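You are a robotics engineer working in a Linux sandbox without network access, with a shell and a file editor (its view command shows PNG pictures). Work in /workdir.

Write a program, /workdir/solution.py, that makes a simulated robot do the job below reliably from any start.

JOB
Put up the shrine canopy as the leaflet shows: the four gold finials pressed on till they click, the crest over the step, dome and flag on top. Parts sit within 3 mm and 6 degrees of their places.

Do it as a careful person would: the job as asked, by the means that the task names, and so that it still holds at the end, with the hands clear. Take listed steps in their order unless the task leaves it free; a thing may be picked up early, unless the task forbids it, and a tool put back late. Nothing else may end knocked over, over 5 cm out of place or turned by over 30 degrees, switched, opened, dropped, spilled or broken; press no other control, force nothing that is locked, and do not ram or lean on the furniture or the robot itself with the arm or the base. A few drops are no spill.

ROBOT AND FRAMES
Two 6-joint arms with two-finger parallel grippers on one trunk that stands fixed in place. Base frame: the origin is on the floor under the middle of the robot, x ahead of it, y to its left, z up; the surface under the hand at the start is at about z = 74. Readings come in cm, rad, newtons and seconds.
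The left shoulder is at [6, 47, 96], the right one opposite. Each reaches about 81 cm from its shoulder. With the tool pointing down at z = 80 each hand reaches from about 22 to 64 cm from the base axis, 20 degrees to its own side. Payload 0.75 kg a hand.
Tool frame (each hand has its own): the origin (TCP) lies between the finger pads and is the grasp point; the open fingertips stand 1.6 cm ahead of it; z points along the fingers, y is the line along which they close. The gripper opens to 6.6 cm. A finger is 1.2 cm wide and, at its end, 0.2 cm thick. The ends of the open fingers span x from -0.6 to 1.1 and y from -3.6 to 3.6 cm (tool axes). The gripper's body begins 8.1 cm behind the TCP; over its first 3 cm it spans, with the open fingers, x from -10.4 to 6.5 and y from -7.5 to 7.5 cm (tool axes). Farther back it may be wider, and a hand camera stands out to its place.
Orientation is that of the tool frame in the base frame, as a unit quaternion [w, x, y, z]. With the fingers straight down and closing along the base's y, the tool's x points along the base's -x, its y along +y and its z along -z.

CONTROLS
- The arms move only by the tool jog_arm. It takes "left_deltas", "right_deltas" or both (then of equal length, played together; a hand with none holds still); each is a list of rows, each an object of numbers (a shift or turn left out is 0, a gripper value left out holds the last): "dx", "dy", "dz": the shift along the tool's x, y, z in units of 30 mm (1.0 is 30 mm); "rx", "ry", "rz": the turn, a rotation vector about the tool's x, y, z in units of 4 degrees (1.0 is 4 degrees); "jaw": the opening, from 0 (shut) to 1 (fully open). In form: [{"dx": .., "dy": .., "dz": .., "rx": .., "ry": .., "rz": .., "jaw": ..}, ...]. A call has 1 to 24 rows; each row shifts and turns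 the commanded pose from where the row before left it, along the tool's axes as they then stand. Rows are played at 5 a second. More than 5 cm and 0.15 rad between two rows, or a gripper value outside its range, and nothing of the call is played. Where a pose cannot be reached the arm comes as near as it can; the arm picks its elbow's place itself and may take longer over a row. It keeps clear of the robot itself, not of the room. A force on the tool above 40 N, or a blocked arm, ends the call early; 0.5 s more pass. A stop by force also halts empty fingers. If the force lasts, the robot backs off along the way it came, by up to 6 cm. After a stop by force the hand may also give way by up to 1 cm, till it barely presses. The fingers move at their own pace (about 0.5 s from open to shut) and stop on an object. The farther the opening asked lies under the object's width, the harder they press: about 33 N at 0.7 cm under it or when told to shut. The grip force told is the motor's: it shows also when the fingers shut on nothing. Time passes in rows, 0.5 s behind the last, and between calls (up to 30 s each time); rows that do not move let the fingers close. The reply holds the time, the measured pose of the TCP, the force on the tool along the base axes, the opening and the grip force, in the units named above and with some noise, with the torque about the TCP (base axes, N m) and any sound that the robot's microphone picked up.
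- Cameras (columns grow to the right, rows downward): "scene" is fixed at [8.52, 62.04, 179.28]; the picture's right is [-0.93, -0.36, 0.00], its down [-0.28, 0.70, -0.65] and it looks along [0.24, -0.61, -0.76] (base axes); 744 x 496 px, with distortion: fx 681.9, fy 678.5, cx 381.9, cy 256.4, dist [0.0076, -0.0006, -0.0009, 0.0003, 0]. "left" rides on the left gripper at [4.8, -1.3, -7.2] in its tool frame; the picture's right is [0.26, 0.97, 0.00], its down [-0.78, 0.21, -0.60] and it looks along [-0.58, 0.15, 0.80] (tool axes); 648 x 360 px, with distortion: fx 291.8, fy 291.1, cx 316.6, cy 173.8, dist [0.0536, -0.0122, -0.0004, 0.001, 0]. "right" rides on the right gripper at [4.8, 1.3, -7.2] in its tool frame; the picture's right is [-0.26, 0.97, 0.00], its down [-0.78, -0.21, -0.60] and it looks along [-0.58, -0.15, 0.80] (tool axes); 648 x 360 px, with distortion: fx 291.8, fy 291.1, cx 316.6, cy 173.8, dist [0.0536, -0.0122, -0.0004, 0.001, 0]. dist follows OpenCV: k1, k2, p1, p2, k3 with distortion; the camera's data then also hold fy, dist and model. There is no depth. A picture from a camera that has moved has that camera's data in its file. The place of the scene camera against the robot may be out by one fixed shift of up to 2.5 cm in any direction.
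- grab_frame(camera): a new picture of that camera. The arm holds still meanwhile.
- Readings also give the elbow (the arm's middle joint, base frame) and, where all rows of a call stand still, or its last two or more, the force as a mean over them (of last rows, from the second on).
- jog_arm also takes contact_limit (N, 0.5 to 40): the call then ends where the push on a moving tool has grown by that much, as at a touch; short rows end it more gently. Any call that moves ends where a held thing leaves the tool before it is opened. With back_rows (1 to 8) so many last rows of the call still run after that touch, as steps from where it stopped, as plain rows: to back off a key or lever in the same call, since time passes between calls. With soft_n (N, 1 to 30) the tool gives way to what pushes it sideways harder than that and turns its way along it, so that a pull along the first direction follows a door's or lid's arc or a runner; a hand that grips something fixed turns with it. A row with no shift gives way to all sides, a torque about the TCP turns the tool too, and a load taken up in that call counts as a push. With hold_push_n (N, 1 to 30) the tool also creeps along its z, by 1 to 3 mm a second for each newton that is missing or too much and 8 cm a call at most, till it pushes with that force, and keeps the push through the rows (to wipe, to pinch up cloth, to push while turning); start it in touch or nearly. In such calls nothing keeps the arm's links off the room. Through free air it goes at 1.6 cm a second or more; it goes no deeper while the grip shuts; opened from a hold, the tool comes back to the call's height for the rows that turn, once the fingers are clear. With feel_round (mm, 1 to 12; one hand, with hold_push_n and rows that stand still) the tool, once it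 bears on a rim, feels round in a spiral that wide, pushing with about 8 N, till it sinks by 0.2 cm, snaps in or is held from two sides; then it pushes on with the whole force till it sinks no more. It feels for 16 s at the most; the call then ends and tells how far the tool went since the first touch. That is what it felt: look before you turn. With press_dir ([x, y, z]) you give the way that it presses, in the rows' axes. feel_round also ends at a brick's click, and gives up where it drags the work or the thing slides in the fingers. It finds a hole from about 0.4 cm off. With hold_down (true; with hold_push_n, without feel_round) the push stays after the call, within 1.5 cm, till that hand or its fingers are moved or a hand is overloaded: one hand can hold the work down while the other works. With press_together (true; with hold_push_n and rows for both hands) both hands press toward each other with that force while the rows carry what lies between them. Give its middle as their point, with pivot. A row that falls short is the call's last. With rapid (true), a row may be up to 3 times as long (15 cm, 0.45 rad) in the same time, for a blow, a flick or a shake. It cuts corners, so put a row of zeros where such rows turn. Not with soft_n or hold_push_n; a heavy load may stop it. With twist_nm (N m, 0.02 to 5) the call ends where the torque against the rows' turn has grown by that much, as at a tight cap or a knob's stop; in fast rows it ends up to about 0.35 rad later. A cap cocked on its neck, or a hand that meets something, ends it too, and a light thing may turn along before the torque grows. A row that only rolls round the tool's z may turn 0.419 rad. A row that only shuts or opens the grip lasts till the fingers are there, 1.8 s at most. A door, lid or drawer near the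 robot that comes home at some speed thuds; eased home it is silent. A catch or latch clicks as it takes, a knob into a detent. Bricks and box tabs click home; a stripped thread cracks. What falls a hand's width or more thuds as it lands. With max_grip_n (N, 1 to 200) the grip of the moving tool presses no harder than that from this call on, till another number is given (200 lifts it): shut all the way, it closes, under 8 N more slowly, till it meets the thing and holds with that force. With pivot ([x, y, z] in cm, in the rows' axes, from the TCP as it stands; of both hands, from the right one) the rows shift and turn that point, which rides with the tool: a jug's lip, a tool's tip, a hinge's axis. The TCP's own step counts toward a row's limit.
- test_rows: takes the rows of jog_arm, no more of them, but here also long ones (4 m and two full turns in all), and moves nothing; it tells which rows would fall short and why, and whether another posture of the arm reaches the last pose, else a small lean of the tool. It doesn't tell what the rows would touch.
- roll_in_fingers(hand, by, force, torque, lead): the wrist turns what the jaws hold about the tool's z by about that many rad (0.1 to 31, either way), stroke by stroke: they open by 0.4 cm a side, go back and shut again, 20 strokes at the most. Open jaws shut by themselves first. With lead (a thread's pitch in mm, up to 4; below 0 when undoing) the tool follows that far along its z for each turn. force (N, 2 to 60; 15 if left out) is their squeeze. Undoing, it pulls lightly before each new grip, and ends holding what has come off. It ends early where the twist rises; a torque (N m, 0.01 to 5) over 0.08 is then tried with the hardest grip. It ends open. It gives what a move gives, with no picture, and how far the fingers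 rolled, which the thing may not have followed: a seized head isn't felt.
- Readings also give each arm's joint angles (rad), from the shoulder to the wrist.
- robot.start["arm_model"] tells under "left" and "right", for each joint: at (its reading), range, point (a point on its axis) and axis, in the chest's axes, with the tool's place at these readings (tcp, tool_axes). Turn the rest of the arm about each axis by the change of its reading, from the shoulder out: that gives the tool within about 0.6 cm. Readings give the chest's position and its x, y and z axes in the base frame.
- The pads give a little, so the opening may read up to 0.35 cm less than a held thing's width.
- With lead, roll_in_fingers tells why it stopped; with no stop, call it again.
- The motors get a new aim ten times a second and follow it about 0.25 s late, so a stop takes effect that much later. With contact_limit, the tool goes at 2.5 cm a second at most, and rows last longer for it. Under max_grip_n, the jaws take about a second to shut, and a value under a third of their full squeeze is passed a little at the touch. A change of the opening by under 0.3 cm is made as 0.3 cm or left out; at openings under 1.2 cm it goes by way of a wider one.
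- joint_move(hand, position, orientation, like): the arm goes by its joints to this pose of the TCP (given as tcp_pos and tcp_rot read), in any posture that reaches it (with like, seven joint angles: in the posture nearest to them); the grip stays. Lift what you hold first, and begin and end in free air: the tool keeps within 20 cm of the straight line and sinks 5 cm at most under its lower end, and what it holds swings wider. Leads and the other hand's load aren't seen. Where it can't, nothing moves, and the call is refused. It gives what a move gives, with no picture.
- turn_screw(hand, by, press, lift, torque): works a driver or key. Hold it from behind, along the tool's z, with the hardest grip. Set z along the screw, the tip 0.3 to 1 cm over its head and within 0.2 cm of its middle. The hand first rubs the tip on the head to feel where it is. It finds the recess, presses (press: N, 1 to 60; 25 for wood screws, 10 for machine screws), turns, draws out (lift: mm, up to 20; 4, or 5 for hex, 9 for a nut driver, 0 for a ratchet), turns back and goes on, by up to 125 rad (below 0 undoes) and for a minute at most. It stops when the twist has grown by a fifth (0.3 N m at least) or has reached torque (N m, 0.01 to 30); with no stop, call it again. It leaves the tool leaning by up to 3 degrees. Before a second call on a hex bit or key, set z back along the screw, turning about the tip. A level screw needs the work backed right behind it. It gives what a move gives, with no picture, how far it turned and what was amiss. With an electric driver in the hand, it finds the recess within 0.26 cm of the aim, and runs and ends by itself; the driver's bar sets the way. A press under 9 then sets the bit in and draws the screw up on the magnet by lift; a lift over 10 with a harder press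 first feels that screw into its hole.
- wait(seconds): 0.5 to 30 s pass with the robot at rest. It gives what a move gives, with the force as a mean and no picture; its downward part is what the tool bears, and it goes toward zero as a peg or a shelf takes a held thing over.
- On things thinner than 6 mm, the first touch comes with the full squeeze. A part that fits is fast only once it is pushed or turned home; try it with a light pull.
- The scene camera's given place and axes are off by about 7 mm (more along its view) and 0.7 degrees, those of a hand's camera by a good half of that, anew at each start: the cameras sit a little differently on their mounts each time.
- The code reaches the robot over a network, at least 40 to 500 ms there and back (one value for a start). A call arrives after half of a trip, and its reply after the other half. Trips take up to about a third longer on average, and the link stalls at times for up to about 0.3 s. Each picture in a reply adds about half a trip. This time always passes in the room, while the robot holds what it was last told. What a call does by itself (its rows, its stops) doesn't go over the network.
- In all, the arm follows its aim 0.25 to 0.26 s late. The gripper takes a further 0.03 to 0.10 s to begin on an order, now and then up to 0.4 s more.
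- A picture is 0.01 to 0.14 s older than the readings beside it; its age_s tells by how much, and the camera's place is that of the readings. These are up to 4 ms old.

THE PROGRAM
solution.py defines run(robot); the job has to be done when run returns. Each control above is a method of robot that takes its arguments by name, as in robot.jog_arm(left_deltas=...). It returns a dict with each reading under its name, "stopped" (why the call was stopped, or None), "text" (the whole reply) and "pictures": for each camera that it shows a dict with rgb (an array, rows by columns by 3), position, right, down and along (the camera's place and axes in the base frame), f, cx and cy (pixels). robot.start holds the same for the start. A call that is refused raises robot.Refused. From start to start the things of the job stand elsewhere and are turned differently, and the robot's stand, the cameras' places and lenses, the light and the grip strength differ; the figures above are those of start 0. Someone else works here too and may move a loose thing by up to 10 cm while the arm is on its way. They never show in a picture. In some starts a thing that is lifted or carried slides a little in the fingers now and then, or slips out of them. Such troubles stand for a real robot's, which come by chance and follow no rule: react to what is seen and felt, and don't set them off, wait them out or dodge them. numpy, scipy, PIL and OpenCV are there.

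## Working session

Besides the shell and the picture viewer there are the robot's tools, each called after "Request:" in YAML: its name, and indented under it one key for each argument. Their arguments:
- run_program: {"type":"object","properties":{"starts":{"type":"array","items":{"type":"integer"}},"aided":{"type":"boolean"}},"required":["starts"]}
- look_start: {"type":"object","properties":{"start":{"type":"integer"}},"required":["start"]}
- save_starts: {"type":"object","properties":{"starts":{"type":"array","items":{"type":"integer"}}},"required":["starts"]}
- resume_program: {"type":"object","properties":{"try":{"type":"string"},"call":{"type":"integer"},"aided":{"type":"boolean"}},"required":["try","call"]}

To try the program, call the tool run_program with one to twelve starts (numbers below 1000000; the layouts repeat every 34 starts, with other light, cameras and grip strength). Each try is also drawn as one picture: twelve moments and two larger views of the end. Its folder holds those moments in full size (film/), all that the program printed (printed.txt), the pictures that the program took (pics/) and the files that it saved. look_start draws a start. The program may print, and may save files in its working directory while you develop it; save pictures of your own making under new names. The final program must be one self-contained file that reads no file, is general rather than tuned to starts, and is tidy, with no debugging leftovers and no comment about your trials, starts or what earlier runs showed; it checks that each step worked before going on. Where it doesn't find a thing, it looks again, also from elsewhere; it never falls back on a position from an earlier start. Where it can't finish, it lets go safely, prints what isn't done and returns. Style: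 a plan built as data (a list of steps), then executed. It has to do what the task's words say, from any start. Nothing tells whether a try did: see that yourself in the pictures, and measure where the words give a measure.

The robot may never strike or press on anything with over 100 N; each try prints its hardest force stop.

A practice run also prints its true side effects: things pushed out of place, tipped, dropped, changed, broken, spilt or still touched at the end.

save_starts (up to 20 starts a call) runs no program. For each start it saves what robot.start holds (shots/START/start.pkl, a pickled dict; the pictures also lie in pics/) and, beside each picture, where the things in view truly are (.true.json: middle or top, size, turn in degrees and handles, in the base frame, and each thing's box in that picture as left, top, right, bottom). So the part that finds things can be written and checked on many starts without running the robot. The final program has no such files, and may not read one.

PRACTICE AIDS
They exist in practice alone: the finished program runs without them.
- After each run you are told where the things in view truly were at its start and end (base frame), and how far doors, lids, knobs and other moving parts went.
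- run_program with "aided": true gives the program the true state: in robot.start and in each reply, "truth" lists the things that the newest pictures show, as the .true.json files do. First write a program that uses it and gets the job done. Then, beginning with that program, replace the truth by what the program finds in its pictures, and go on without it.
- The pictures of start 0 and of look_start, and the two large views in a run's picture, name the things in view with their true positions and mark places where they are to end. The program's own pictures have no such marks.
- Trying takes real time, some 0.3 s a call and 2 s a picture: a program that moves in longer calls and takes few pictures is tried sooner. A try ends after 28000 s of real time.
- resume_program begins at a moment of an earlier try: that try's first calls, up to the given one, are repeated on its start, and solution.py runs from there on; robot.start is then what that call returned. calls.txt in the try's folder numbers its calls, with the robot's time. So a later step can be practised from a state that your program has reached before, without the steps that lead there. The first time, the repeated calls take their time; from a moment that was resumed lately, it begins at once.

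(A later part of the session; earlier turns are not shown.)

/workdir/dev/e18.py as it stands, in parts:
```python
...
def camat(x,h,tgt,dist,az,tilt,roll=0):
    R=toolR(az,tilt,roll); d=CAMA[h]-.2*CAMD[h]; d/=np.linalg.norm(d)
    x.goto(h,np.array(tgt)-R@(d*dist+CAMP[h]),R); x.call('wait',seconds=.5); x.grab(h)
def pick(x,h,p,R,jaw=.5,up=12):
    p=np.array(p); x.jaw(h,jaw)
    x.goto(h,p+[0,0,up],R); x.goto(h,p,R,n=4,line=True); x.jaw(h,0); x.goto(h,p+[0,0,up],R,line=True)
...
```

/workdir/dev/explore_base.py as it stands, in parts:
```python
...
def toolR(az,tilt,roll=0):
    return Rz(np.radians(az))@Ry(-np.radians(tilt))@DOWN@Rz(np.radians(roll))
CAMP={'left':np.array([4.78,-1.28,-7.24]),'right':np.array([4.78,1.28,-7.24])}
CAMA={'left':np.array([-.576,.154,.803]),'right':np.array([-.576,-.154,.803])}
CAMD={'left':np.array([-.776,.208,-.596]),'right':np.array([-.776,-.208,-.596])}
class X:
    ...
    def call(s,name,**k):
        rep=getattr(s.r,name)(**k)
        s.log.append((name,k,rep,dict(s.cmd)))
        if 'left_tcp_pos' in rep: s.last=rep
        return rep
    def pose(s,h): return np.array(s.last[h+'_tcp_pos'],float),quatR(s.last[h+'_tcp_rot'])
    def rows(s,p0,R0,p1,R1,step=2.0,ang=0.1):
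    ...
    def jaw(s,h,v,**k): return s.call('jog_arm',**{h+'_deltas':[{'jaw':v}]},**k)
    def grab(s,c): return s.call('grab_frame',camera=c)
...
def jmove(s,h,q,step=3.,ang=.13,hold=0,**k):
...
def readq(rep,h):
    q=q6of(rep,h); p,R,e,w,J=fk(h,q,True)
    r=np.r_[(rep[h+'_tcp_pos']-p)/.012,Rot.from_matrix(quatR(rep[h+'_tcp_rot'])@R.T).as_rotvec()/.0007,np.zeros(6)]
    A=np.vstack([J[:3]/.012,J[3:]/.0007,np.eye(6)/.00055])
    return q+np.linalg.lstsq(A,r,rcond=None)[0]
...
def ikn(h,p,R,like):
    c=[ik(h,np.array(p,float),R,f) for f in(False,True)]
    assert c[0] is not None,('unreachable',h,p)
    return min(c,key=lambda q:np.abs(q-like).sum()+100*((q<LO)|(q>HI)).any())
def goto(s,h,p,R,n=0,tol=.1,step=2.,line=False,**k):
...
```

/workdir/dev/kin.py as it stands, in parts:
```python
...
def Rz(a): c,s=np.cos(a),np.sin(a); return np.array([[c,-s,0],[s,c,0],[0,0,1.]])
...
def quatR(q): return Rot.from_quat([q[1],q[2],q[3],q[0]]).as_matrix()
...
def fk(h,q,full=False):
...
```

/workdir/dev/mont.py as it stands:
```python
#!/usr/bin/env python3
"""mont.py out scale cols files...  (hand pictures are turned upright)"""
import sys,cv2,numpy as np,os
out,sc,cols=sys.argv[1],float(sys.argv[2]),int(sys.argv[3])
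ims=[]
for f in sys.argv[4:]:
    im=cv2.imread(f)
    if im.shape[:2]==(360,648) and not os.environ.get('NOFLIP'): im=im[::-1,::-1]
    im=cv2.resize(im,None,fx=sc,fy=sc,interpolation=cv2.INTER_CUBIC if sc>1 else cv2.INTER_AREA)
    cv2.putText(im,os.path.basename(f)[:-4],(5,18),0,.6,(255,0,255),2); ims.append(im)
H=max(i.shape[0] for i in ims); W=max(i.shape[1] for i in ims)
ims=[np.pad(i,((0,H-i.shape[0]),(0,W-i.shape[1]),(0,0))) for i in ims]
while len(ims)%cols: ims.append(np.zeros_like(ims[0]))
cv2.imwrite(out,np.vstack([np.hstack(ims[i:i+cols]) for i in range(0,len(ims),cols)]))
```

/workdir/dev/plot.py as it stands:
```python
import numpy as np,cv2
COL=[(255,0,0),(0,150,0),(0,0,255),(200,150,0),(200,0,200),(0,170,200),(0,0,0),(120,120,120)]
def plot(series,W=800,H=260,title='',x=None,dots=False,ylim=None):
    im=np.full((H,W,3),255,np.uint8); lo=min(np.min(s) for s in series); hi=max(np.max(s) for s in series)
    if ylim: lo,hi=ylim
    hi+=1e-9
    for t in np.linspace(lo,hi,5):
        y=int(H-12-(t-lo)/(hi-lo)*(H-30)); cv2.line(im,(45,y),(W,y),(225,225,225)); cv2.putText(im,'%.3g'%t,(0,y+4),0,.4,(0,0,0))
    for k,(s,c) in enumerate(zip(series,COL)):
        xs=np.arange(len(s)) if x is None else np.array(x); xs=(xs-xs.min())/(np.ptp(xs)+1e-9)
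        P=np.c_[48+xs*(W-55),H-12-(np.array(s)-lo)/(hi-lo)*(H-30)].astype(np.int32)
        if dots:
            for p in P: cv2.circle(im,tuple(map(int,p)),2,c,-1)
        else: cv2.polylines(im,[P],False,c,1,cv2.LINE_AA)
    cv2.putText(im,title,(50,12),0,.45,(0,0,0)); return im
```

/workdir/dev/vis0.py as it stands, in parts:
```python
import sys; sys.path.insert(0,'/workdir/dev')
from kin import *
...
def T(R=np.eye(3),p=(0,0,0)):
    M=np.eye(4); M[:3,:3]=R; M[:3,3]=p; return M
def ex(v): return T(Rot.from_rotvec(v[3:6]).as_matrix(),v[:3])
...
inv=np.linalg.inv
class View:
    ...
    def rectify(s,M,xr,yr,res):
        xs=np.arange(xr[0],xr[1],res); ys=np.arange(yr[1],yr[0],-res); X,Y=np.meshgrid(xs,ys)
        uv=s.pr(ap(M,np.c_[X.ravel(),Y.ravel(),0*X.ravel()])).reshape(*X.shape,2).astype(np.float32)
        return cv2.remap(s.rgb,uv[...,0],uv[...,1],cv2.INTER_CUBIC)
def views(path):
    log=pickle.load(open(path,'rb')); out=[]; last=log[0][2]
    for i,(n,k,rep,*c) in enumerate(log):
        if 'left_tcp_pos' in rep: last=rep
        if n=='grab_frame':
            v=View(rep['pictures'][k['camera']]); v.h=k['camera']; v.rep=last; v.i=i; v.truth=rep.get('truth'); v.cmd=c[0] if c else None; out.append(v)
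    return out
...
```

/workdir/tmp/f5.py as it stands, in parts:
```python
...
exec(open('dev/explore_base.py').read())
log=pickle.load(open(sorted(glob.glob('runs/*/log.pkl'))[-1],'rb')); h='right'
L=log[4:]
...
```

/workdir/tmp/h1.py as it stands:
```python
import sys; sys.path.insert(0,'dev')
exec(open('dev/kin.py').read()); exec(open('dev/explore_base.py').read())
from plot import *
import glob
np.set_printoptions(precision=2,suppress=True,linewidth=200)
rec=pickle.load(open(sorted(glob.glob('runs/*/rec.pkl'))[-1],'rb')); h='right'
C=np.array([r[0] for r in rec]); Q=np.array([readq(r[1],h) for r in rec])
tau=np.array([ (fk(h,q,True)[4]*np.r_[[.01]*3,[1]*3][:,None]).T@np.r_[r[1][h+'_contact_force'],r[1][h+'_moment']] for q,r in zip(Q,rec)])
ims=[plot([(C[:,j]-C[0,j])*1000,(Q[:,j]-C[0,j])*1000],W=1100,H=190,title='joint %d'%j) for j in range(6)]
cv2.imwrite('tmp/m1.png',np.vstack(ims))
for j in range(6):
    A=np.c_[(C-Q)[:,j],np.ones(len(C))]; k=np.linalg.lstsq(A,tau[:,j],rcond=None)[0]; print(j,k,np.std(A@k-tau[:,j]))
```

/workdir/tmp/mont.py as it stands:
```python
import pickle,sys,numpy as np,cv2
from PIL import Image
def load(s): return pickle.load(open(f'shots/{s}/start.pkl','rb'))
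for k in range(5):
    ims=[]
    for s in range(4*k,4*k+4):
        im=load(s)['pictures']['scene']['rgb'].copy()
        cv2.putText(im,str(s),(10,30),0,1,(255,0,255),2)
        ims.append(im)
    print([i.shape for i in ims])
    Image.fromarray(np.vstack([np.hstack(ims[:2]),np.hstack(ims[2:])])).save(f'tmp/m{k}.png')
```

View /workdir/tmp/m1.png

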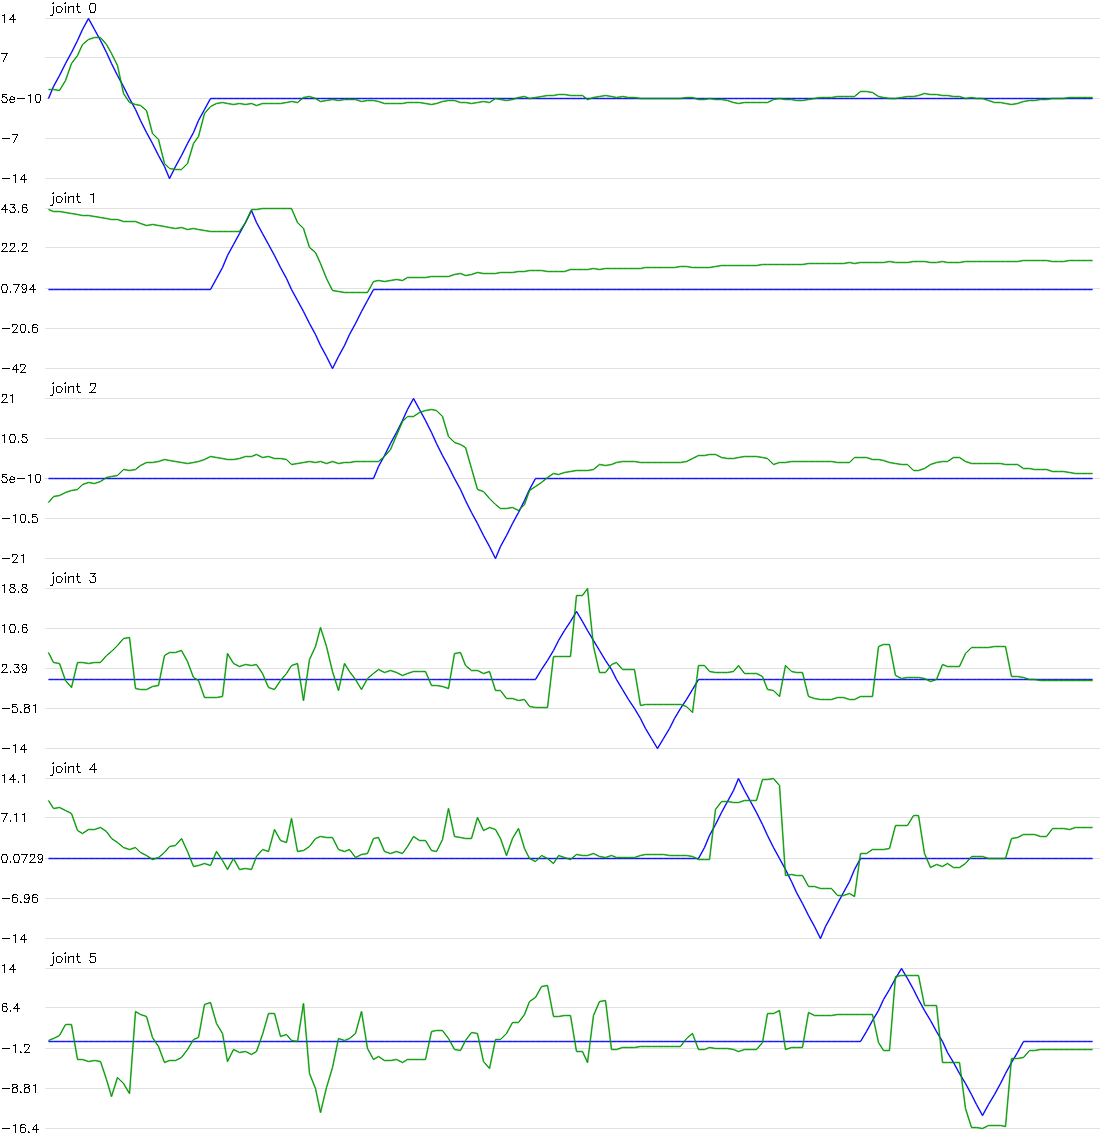

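```bash
cd /workdir && cat > tmp/go.py <<'E'
def jq(x,h,q):
    p,R=fk(h,q); w=Rot.from_matrix(R).as_quat()[[3,0,1,2]]
    rep=x.call('joint_move',hand=h,position=[float(v) for v in p],orientation=[float(v) for v in w],like=[float(v) for v in np.insert(q,2,0)])
    x.q[h]=np.array(q); x.cmd[h]=fk(h,q); x.rec.append((q.copy(),rep)); return rep
def go(x):
    x.rec=[]
    x.goto(L,[35,35,102],toolR(0,0))
    p0=np.array([42,-15,90.]); R0=toolR(30,25,20)
    q0=ikn(Rr,p0,R0,x.q[Rr]); jq(x,Rr,q0)
    tests=[([.1,0,0],0),([0,.3,0],0),([0,0,1.],0),([0,0,0],.02)]
    for d,a in tests:
        for k in range(14): jq(x,Rr,ikn(Rr,p0+np.array(d)*((k+1)%2),R0@Rz(a*((k+1)%2)),q0))
    for d,a in tests:
        for k in range(14):
            q=ikn(Rr,p0+np.array(d)*((k+1)%2),R0@Rz(a*((k+1)%2)),q0); x.rec.append((q,x.jmove(Rr,q)))
    jq(x,Rr,q0)
    for k in range(30):
        q=ikn(Rr,p0+np.array([0,.04,0])*(k+1),R0,q0); x.rec.append((q,x.jmove(Rr,q)))
    pickle.dump(x.rec,open('rec.pkl','wb'))
E
cat dev/kin.py dev/explore_base.py dev/e18.py tmp/go.py > solution.py
```

```text
(no output)
```

Request:
run_program:
  starts: [18]
  aided: true

```text
start 18: the program ran to its end; ended at 130 s after 145 calls; force stops 0; side effects: none; picture: runs/013_start18/film.png
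truly, at the start (base frame, cm): canopy plinth middle [43.3, 2.9, 75.4], turned -87.0 degrees; pillar middle [45.9, 40.9, 82.4], turned -87.0 degrees; pillar middle [46.3, 35.3, 82.4], turned -87.0 degrees; pillar middle [46.6, 29.7, 82.4], turned -87.0 degrees; pillar middle [46.9, 24.1, 82.4], turned -87.0 degrees; back screen middle [53.4, 32.9, 80.7], turned -87.0 degrees; side railing middle [38.6, 38.0, 77.2], turned -87.0 degrees; side railing middle [39.3, 26.1, 77.2], turned -87.0 degrees; canopy roof middle [50.1, -27.0, 77.7], turned -87.0 degrees; dome middle [33.7, -11.9, 77.1], turned -87.0 degrees; saffron flag middle [56.1, -9.7, 74.4], turned 81.0 degrees; crest middle [35.9, -34.3, 77.6], turned -87.0 degrees; gold finial middle [31.5, 40.0, 77.7], turned -87.0 degrees; gold finial middle [31.8, 34.4, 77.7], turned -87.0 degrees; gold finial middle [32.1, 28.9, 77.7], turned -87.0 degrees; gold finial middle [32.4, 23.3, 77.7], turned -87.0 degrees
truly, at the end (base frame, cm): canopy plinth middle [43.3, 2.9, 75.4], turned -87.0 degrees; pillar middle [45.9, 40.9, 82.4], turned -87.0 degrees; pillar middle [46.3, 35.3, 82.4], turned -87.0 degrees; pillar middle [46.6, 29.7, 82.4], turned -87.0 degrees; pillar middle [46.9, 24.1, 82.4], turned -87.0 degrees; back screen middle [53.4, 32.9, 80.7], turned -87.0 degrees; side railing middle [38.6, 38.0, 77.2], turned -87.0 degrees; side railing middle [39.3, 26.1, 77.2], turned -87.0 degrees; canopy roof middle [50.1, -27.0, 77.7], turned -87.0 degrees; dome middle [33.7, -11.9, 77.1], turned -87.0 degrees; saffron flag middle [56.1, -9.7, 74.4], turned 81.0 degrees; crest middle [35.9, -34.3, 77.6], turned -87.0 degrees; gold finial middle [31.5, 40.0, 77.7], turned -87.0 degrees; gold finial middle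 [31.8, 34.4, 77.7], turned -87.0 degrees; gold finial middle [32.1, 28.9, 77.7], turned -87.0 degrees; gold finial middle [32.4, 23.3, 77.7], turned -87.0 degrees
1 left goto [ 35.  35. 102.] err [-0.16 -0.04 -0.09] [0.1 0.4 0.2] [-7.9, 2.6, -3.0] 6.59
```

```bash
cd /workdir && python3 tmp/h1.py
```

```text
0 [-128.86    0.12] 0.33208961987914287
1 [-50.79  -0.54] 0.9827329420555572
2 [-355.45   -1.92] 1.468277905867521
3 [-8.93 -0.  ] 0.080810327807228
4 [116.98   0.05] 1.0294167878801788
5 [0.98 0.01] 0.044367652954012946
```

View /workdir/tmp/m1.png

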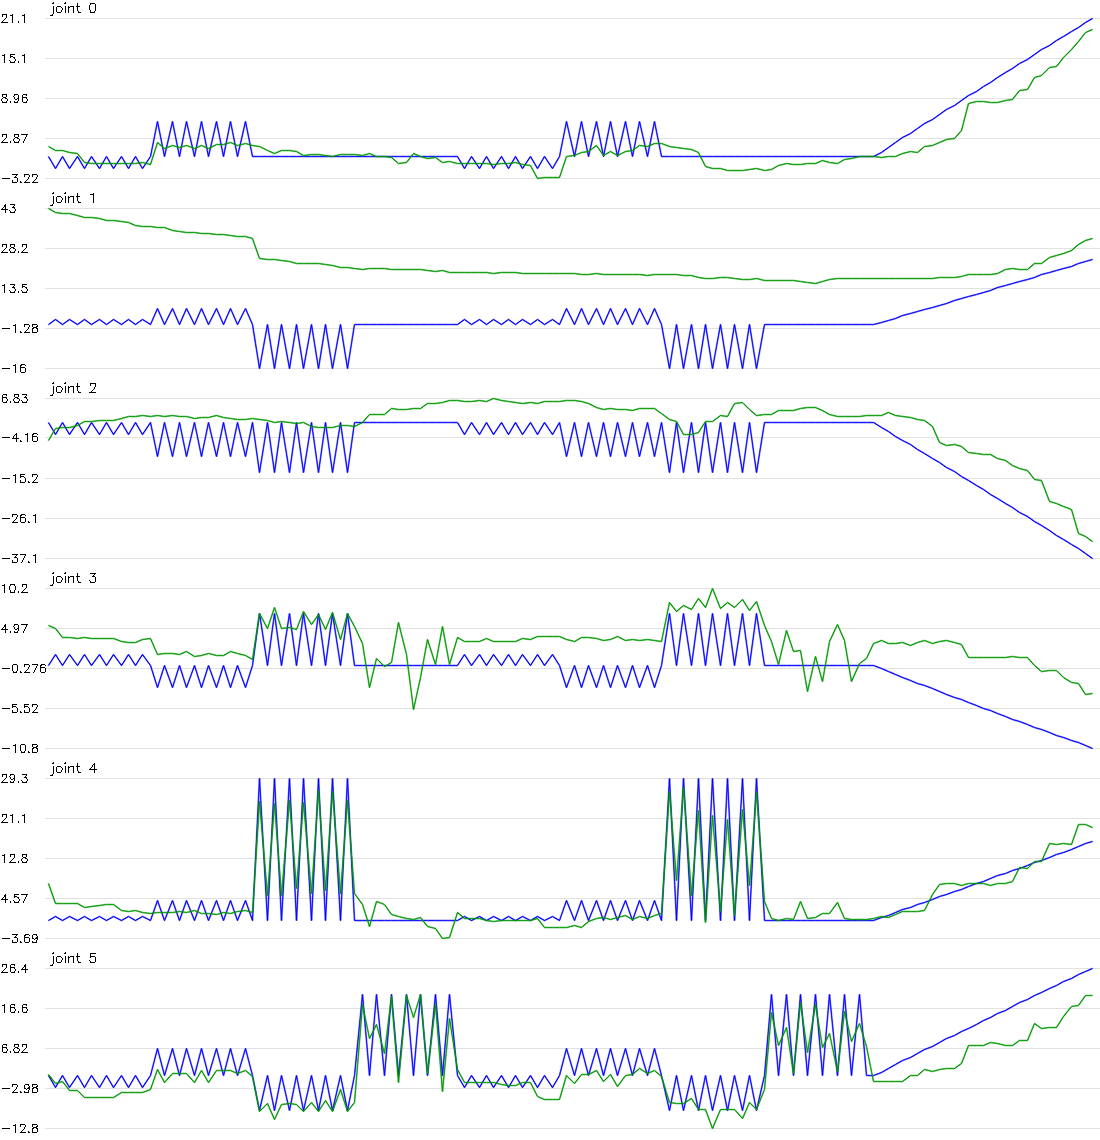

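```bash
cd /workdir
cat > tmp/r1.py <<'E'
import sys; sys.path.insert(0,'/workdir/dev')
from vis0 import *
import glob,os
exec(open('dev/explore_base.py').read())
OFF={'left':np.radians([-.2,.5,-.5,-.4,2.2,-2.9]),'right':np.radians([.4,.6,-1.1,-1.3,1.5,2.2])}
CAM={'left':np.r_[-.36,.3,.45,np.radians([-.28,-.05,.17])],'right':np.r_[-.02,-.2,-.44,np.radians([-.22,-.31,-.12])]}
def load(run):
    V=views(run+'/log.pkl'); F=sorted(f for f in glob.glob(run+'/pics/*.png') if '/000_' not in f); out={}
    for v,f in zip(V,F):
        h=v.h; tp=T(quatR(v.rep[h+'_tcp_rot']),v.rep[h+'_tcp_pos']); v.tool={}
        for g in('left','right'):
            p,R=fk(g,readq(v.rep,g)+OFF[g]); v.tool[g]=T(R,p)
        v.T=v.tool[h]@inv(tp)@v.T0@ex(CAM[h]); out[os.path.basename(f)[:3]]=v
    return out
def grid(v,M,xr,yr,res,step=1):
    im=v.rectify(M,xr,yr,res)[...,::-1].copy(); o=im.copy()
    for x in np.arange(np.ceil(xr[0]),xr[1],step):
        u=int(round((x-xr[0])/res)); cv2.line(o,(u,0),(u,9999),(255,255,0)); cv2.putText(im,'%g'%x,(u+2,12),0,.45,(255,0,255),1)
    for y in np.arange(np.ceil(yr[0]),yr[1],step):
        u=int(round((yr[1]-y)/res)); cv2.line(o,(0,u),(9999,u),(255,255,0)); cv2.putText(im,'%g'%y,(0,u-2),0,.45,(255,0,255),1)
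    return cv2.addWeighted(im,.7,o,.3,0)
def facing(v,p,up=np.array([0,0,1.])):
    d=v.T[:3,3]-p; d=d-up*(d@up); d/=np.linalg.norm(d); return T(np.c_[np.cross(up,d),up,d],p)
def hcat(ims):
    H=max(i.shape[0] for i in ims); return np.hstack([np.pad(i,((0,H-i.shape[0]),(0,4),(0,0))) for i in ims])
if __name__=='__main__':
    V=load('runs/008_start18'); ims=[]
    v=V['214']; t=v.tool['left']; ims.append(grid(v,t@T(np.array([[1,0,0],[0,0,1],[0,-1,0.]]),(0,-.3,0)),(-7,7),(-13,1.5),.025))
    v=V['208']; t=v.tool['left']; ims.append(grid(v,t@T(np.array([[1,0,0],[0,0,1],[0,-1,0.]]),(0,-.3,0)),(-7,7),(-13,1.5),.025))
    a=hcat(ims); ims=[]
    v=V['159']; t=v.tool['left']; ims.append(grid(v,t@T(np.array([[1,0,0],[0,0,1],[0,-1,0.]]),(0,-.3,0)),(-5.5,5.5),(-6.5,1),.018))
    v=V['261']; t=v.tool['right']; ims.append(grid(v,t@T(np.array([[-1,0,0],[0,0,-1],[0,-1,0.]]),(0,.3,0)),(-5.5,5.5),(-6,1.5),.018))
    b=hcat(ims); W=max(a.shape[1],b.shape[1])
    cv2.imwrite('tmp/m1.png',np.vstack([np.pad(i,((0,0),(0,W-i.shape[1]),(0,0))) for i in(a,b)]))
E
python3 tmp/r1.py
```

```text
(no output)
```

View /workdir/tmp/m1.png

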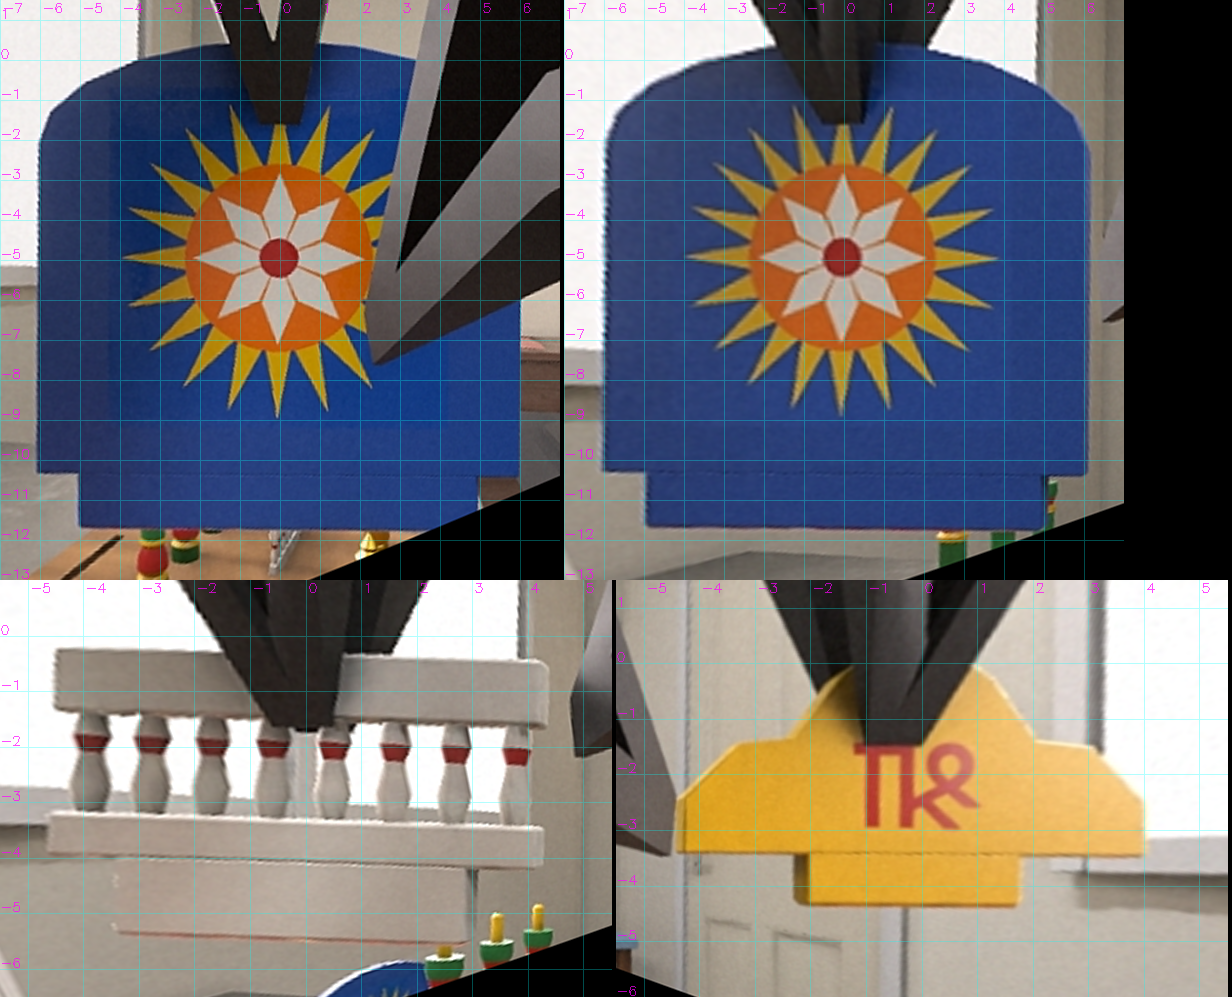

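```bash
cd /workdir && cat > tmp/go.py <<'E'
def side(x,h,tgt,dist,az,tilt,roll=0,up=.2):
    R=toolR(az,tilt,roll); d=CAMA[h]-up*CAMD[h]; d/=np.linalg.norm(d)
    p=np.array(tgt)-R@(d*dist+CAMP[h]); x.goto(h,p+[0,0,max(0,92-p[2])],R); x.goto(h,p,R); x.call('wait',seconds=.5); x.grab(h); x.goto(h,p+[0,0,max(0,96-p[2])],R)
def go(x):
    x.goto(Rr,[35,-27,102],toolR(0,0)); x.goto(L,[35,35,102],toolR(0,0))
    # finial from the side, held low
    side(x,L,[31.5,40,77.7],12.5,-20,35)
    side(x,L,[45.9,40.9,88],13,-10,45)
    side(x,L,[45.9,40.9,78],15,-50,30)
    x.goto(L,[40,32,103],toolR(0,0)); x.grab(L); x.goto(L,[44,36,108],toolR(-30,-10)); x.grab(L); x.goto(L,[35,40,102],toolR(0,0))
    side(x,Rr,[33.7,-11.9,77.1],14,60,38)
    side(x,Rr,[50.1,-27,78],14,20,35)
    side(x,Rr,[43.3,2.9,76],22,50,25)
    x.goto(Rr,[42,-27,103],toolR(0,-10)); x.grab(Rr); x.goto(Rr,[50,-10,84],toolR(30,0)); x.grab(Rr);  x.goto(Rr,[42,-17,103],toolR(20,30)); x.grab(Rr)
    # grippers seen by the other hand
    x.goto(L,[32,3,104],toolR(0,0))
    for az,r,z in((90,0,110),(60,0,112)):
        camat(x,Rr,[32,3,z],26,az,53)
    x.jaw(L,0); camat(x,Rr,[32,3,108],20,90,53)
    x.goto(Rr,[35,-27,102],toolR(45,20)); x.goto(L,[32,3,104],toolR(0,0,-90)); camat(x,Rr,[32,3,108],20,90,53); x.jaw(L,1); x.grab(Rr); camat(x,Rr,[32,3,112],28,90,53)
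    x.goto(Rr,[35,-27,102],toolR(45,20))
    x.goto(L,[35,35,102],toolR(0,0))
    pick(x,L,[32.4,23.3,79.2],toolR(0,0)); x.goto(L,[32,4,98],toolR(-20,0)); camat(x,Rr,[32,4,96.5],11.5,80,53);camat(x,Rr,[32,4,96.5],11.5,60,80)
E
cat dev/kin.py dev/explore_base.py dev/e18.py tmp/go.py > solution.py
```

```text
(no output)
```

Request:
run_program:
  starts: [18]
  aided: true

```text
start 18: the program ran to its end; ended at 144 s after 85 calls; force stops 0; side effects: makhar finial is still touched; picture: runs/014_start18/film.png
truly, at the start (base frame, cm): canopy plinth middle [43.3, 2.9, 75.4], turned -87.0 degrees; pillar middle [45.9, 40.9, 82.4], turned -87.0 degrees; pillar middle [46.3, 35.3, 82.4], turned -87.0 degrees; pillar middle [46.6, 29.7, 82.4], turned -87.0 degrees; pillar middle [46.9, 24.1, 82.4], turned -87.0 degrees; back screen middle [53.4, 32.9, 80.7], turned -87.0 degrees; side railing middle [38.6, 38.0, 77.2], turned -87.0 degrees; side railing middle [39.3, 26.1, 77.2], turned -87.0 degrees; canopy roof middle [50.1, -27.0, 77.7], turned -87.0 degrees; dome middle [33.7, -11.9, 77.1], turned -87.0 degrees; saffron flag middle [56.1, -9.7, 74.4], turned 81.0 degrees; crest middle [35.9, -34.3, 77.6], turned -87.0 degrees; gold finial middle [31.5, 40.0, 77.7], turned -87.0 degrees; gold finial middle [31.8, 34.4, 77.7], turned -87.0 degrees; gold finial middle [32.1, 28.9, 77.7], turned -87.0 degrees; gold finial middle [32.4, 23.3, 77.7], turned -87.0 degrees
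truly, at the end (base frame, cm): canopy plinth middle [43.3, 2.9, 75.4], turned -87.0 degrees; pillar middle [45.9, 40.9, 82.4], turned -87.0 degrees; pillar middle [46.2, 35.3, 82.4], turned -87.0 degrees; pillar middle [46.5, 29.7, 82.4], turned -87.0 degrees; pillar middle [46.8, 24.1, 82.4], turned -87.0 degrees; back screen middle [53.4, 32.9, 80.7], turned -87.0 degrees; side railing middle [38.6, 38.1, 77.2], turned -87.0 degrees; side railing middle [39.2, 26.2, 77.2], turned -87.0 degrees; canopy roof middle [50.1, -27.0, 77.7], turned -87.0 degrees; dome middle [33.7, -11.9, 77.1], turned -87.0 degrees; saffron flag middle [56.1, -9.7, 74.4], turned 81.0 degrees; crest middle [35.9, -34.3, 77.6], turned -87.0 degrees; gold finial middle [31.5, 40.2, 77.7], turned -87.0 degrees; gold finial middle [31.7, 34.6, 77.7], turned -87.0 degrees; gold finial middle [32.0, 29.0, 77.7], turned -87.0 degrees; gold finial middle [32.1, 4.2, 96.1], turned -106.0 degrees
0.8 -0.2 -0.3] [0.8, 2.2, 3.6] 6.59
27 right goto [ 31.4 -15.3  96. ] err [-0.24 -0.27  0.29] [ 0.5 -0.3  0.1] [-0.9, 1.9, -8.8] 6.59
28 right goto [ 46.3 -28.1  92. ] err [-0.22 -0.09  0.14] [ 1.1  0.2 -0. ] [-10.8, -4.7, 1.1] 6.59
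29 right goto [ 46.3 -28.1  81.9] err [-0.03  0.19  0.22] [ 1.   0.4 -0.3] [0.0, 1.4, 0.8] 6.59
32 right goto [ 46.3 -28.1  96. ] err [-0.12 -0.21  0.  ] [0.7 0.5 0.1] [-0.7, 0.9, -8.4] 6.59
33 right goto [36.5 -3.4 92. ] err [-0.15 -0.21  0.3 ] [0.4 0.2 0.1] [-7.1, -11.6, -1.3] 6.59
34 right goto [36.5 -3.4 85.7] err [-0.06 -0.06  0.5 ] [0.3 0.3 0. ] [1.5, 2.2, 4.9] 6.59
37 right goto [36.5 -3.4 96. ] err [-0.1  -0.15 -0.17] [0.2 0.5 0.2] [-0.8, -0.3, -7.9] 6.59
38 right goto [ 42. -27. 103.] err [ 0.02 -0.2  -0.15] [ 0.9  0.5 -0.1] [-0.8, -0.1, -7.3] 6.59
40 right goto [ 50. -10.  84.] err [-0.2   0.    0.25] [ 0.6  0.5 -0.1] [-17.0, -15.2, 0.2] 6.59
42 right goto [ 42. -17. 103.] err [ 0.1  -0.01  0.33] [ 0.5  0.6 -0.1] [10.7, 9.0, 3.3] 6.59
44 left goto [ 32.   3. 104.] err [ 0.4   0.16 -0.34] [ 0.7 -0.3  0.2] [-10.8, 18.0, -9.6] 6.59
45 right goto [ 30.4 -13.6 115. ] err [-0.06 -0.56  0.38] [ 0.1 -0.  -0.1] [4.8, 6.4, -0.4] 6.59
48 right goto [ 22.3 -10.6 117. ] err [ 0.04 -0.54  0.63] [ 0.9 -0.2 -0. ] [4.5, 9.0, 8.1] 6.59
52 right goto [ 31.1  -7.8 111.8] err [ 0.25 -0.34  0.17] [ 0.4 -0.5 -0. ] [-9.0, -7.4, -6.1] 6.59
55 right goto [ 35. -27. 102.] err [-0.01  0.03  0.49] [ 1.1 -0.2  0.2] [10.1, 6.5, 1.9] 6.59
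56 left goto [ 32.   3. 104.] err [ 0.05 -0.1  -0.93] [ 1.   0.3 -0.4] [12.9, -21.7, 8.6] 0.0
57 right goto [ 31.1  -7.8 111.8] err [ 0.04 -0.29  0.23] [ 0.1  0.1 -0.1] [-7.9, -8.1, -3.9] 6.59
62 right goto [ 30.2 -15.5 117.5] err [ 0.1  -0.23  0.49] [ 0.9 -0.3 -0.2] [9.4, 6.9, 5.1] 6.59
65 right goto [ 35. -27. 102.] err [-0.14 -0.11  0.42] [1.  0.1 0. ] [0.4, 0.4, 6.0] 6.59
66 left goto [ 35.  35. 102.] err [-0.09  0.07  0.16] [ 0.1 -0.1  0.1] [9.6, -4.6, 3.8] 6.55
68 left goto [32.4 23.3 91.2] err [-0.2   0.24 -0.11] [0.2 0.  0.1] [1.7, -0.8, 4.7] 3.26
72 left goto [32.4 23.3 79.2] err [ 0.09  0.   -0.01] [ 0.2  0.1 -0. ] [2.5, -2.1, 5.7] 3.26
78 left goto [32.4 23.3 91.2] err [ 0.28  0.08 -0.18] [0.4 0.  0.3] [0.6, 0.3, -7.6] 1.96
79 left goto [32.  4. 98.] err [ 0.01  0.04 -0.43] [ 0.4  0.1 -0. ] [-8.7, 15.7, -5.0] 1.96
80 right goto [31.6  1.5 98.4] err [ 0.29 -0.78  0.78] [-0.2  0.3 -0.3] [-7.5, -12.2, 1.6] 6.59
83 right goto [30.5  1.3 97.1] err [ 2.   -0.38  2.18] [-25.4   9.   16.9] [3.0, -2.3, 4.6] 6.59
```

```bash
cd /workdir && python3 dev/mont.py tmp/m1.png 0.55 4 $(ls runs/014_start18/pics/*.png | tail -n +4)
```

```text
(no output)
```

View /workdir/tmp/m1.png

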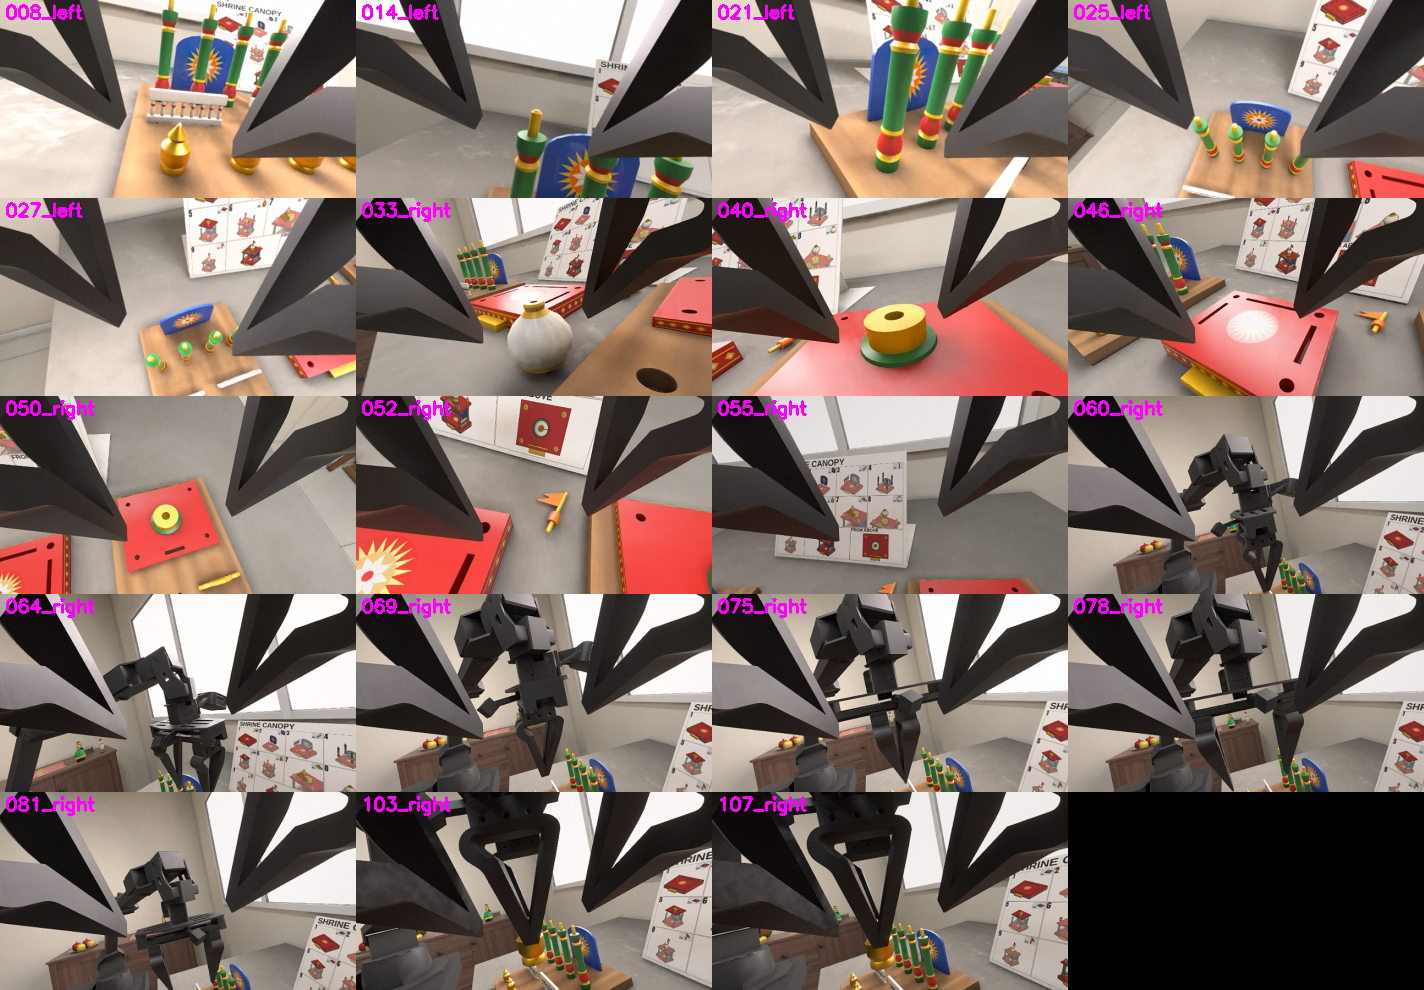

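```bash
cd /workdir && cat > tmp/r2.py <<'E'
import sys; sys.path.insert(0,'/workdir/tmp')
from r1 import *
V=load('runs/014_start18'); W=load('runs/008_start18'); U=load('runs/011_start18'); ims=[]
v=V['021']; ims.append(grid(v,facing(v,np.array([45.9,40.9,76])),(-2,2),(-2,8),.0125))
v=V['014']; ims.append(grid(v,facing(v,np.array([45.9,40.9,76])),(-2,2),(5,15),.0125))
v=W['101']; ims.append(grid(v,facing(v,ap(v.tool['left'],[0,0,10.])),(-2,2),(-2,8),.0125))
v=V['103']; ims.append(grid(v,facing(v,ap(v.tool['left'],[0,0,3.2])),(-2,2),(-1,4),.00625*2))
v=V['008']; ims[-1]=np.vstack([ims[-1],grid(v,facing(v,np.array([31.5,40,76])),(-2,2),(-1,4),.0125)])
v=U['032']; a=grid(v,facing(v,np.array([32.4,23.3,76])),(-2,2),(-1,4),.0125)
ims.append(a)
cv2.imwrite('tmp/m1.png',hcat(ims)); ims=[]
v=W['307']; ims.append(grid(v,facing(v,ap(v.tool['right'],[0,0,3.])),(-3.5,3.5),(-4,4),.016))
v=W['304']; ims.append(grid(v,facing(v,ap(v.tool['right'],[0,0,3.])),(-3.5,3.5),(-4,4),.016))
v=V['033']; ims.append(grid(v,facing(v,np.array([33.7,-11.9,74])),(-3.5,3.5),(-1,7),.016))
a=hcat(ims); ims=[]
v=V['040']; ims.append(grid(v,facing(v,np.array([50.1,-27,76])),(-4,4),(-1,6),.016))
v=V['052']; ims.append(grid(v,T(Rz(np.radians(81)),[56.1,-9.7,74.4]),(-4,4),(-4.5,4.5),.016))
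b=hcat(ims); Wd=max(a.shape[1],b.shape[1])
cv2.imwrite('tmp/m2.png',np.vstack([np.pad(i,((0,0),(0,Wd-i.shape[1]),(0,0))) for i in(a,b)]))
E
python3 tmp/r2.py
```

```text
(no output)
```

View /workdir/tmp/m1.png

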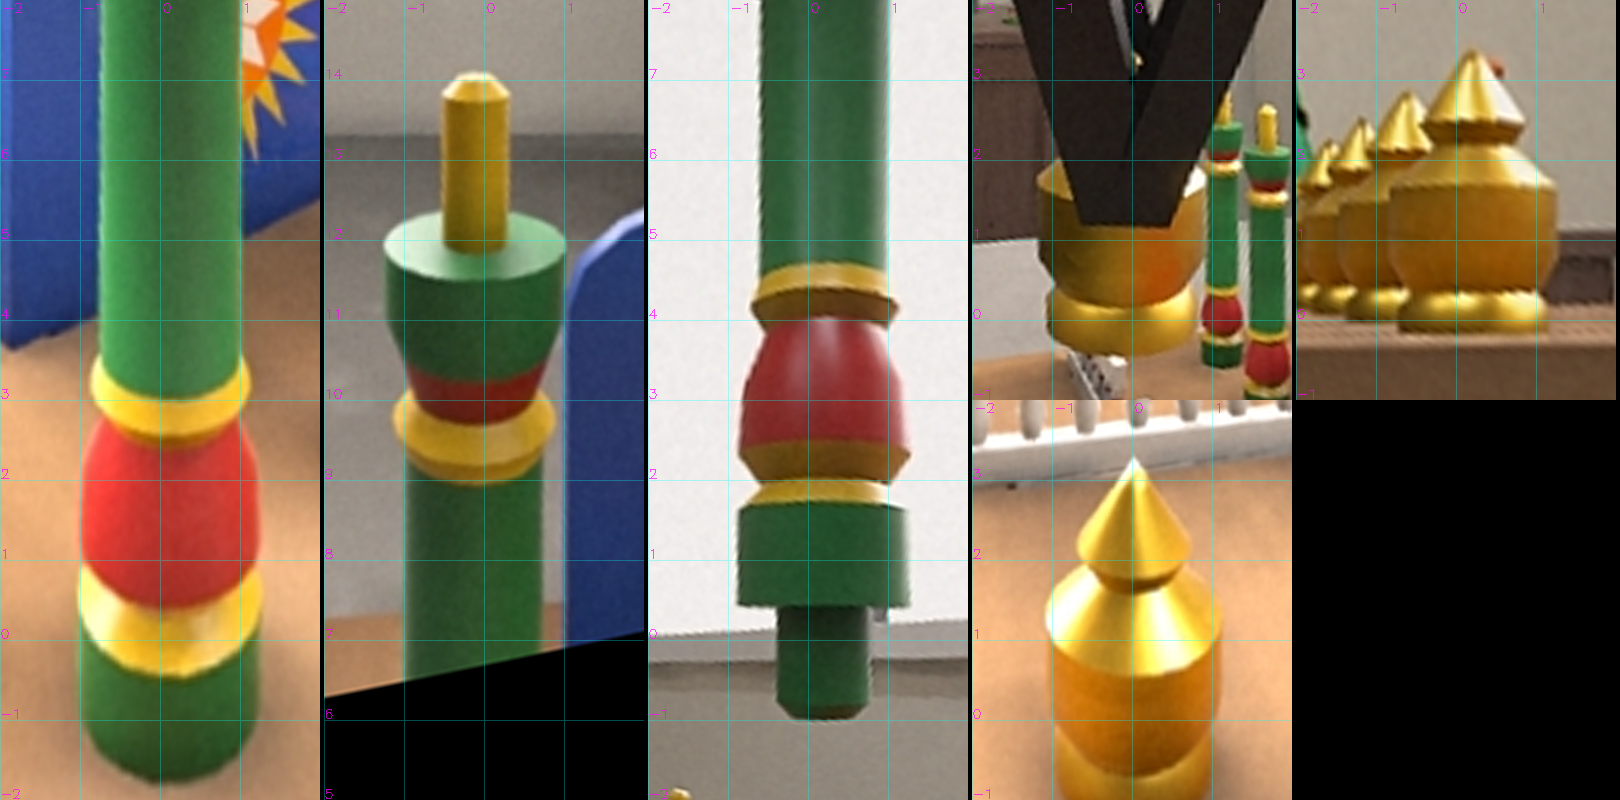

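View /workdir/tmp/m2.png

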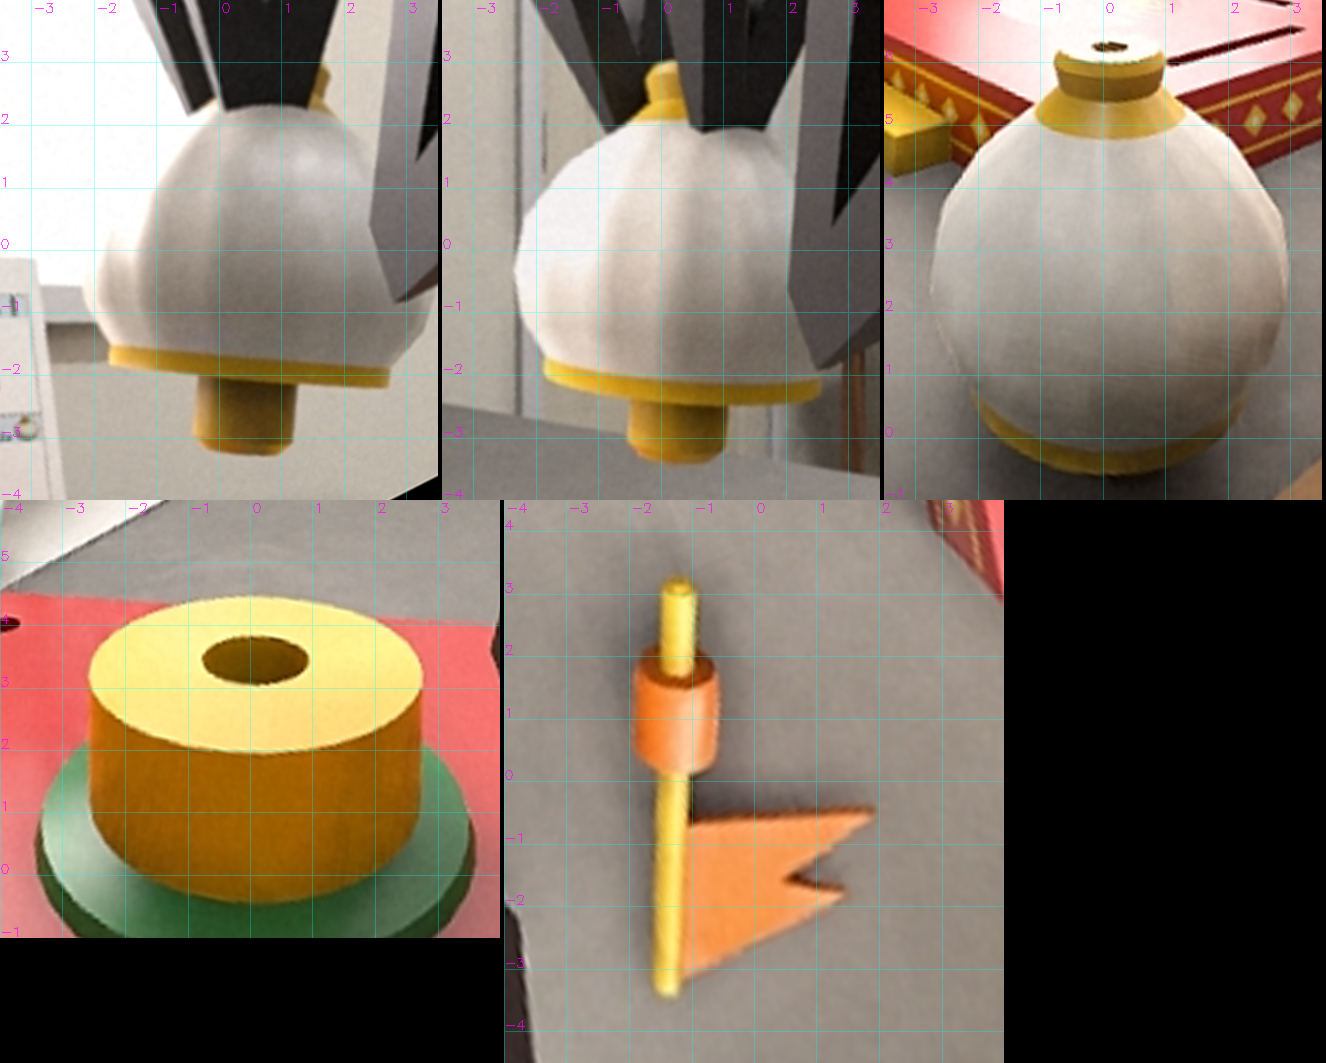

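```bash
cd /workdir && cat > tmp/r3.py <<'E'
import sys; sys.path.insert(0,'/workdir/tmp')
from r1 import *
V=load('runs/014_start18'); ims=[]
for k in('069','060'):
    v=V[k]; ims.append(grid(v,v.tool['left']@T(np.array([[1,0,0],[0,0,1],[0,-1,0.]])),(-14,9),(-3,28),.05,2))
v=V['103']; ims.append(grid(v,v.tool['left']@T(np.array([[1,0,0],[0,0,1],[0,-1,0.]]),(0,-1.5,0)),(-4,4),(-2.5,10),.02,1))
a=hcat(ims); ims=[]
for k in('075','078','081'):
    v=V[k]; ims.append(grid(v,v.tool['left']@T(np.array([[0,0,1],[-1,0,0],[0,-1,0.]])),(-9,9),(-3,24),.04,2))
b=hcat(ims); Wd=max(a.shape[1],b.shape[1])
cv2.imwrite('tmp/m2.png',np.vstack([np.pad(i,((0,0),(0,Wd-i.shape[1]),(0,0))) for i in(a,b)]))
im=cv2.imread('tmp/m2.png'); cv2.imwrite('tmp/m2.png',(255*(im/255.)**.6).astype(np.uint8))
E
python3 tmp/r3.py
```

```text
(no output)
```

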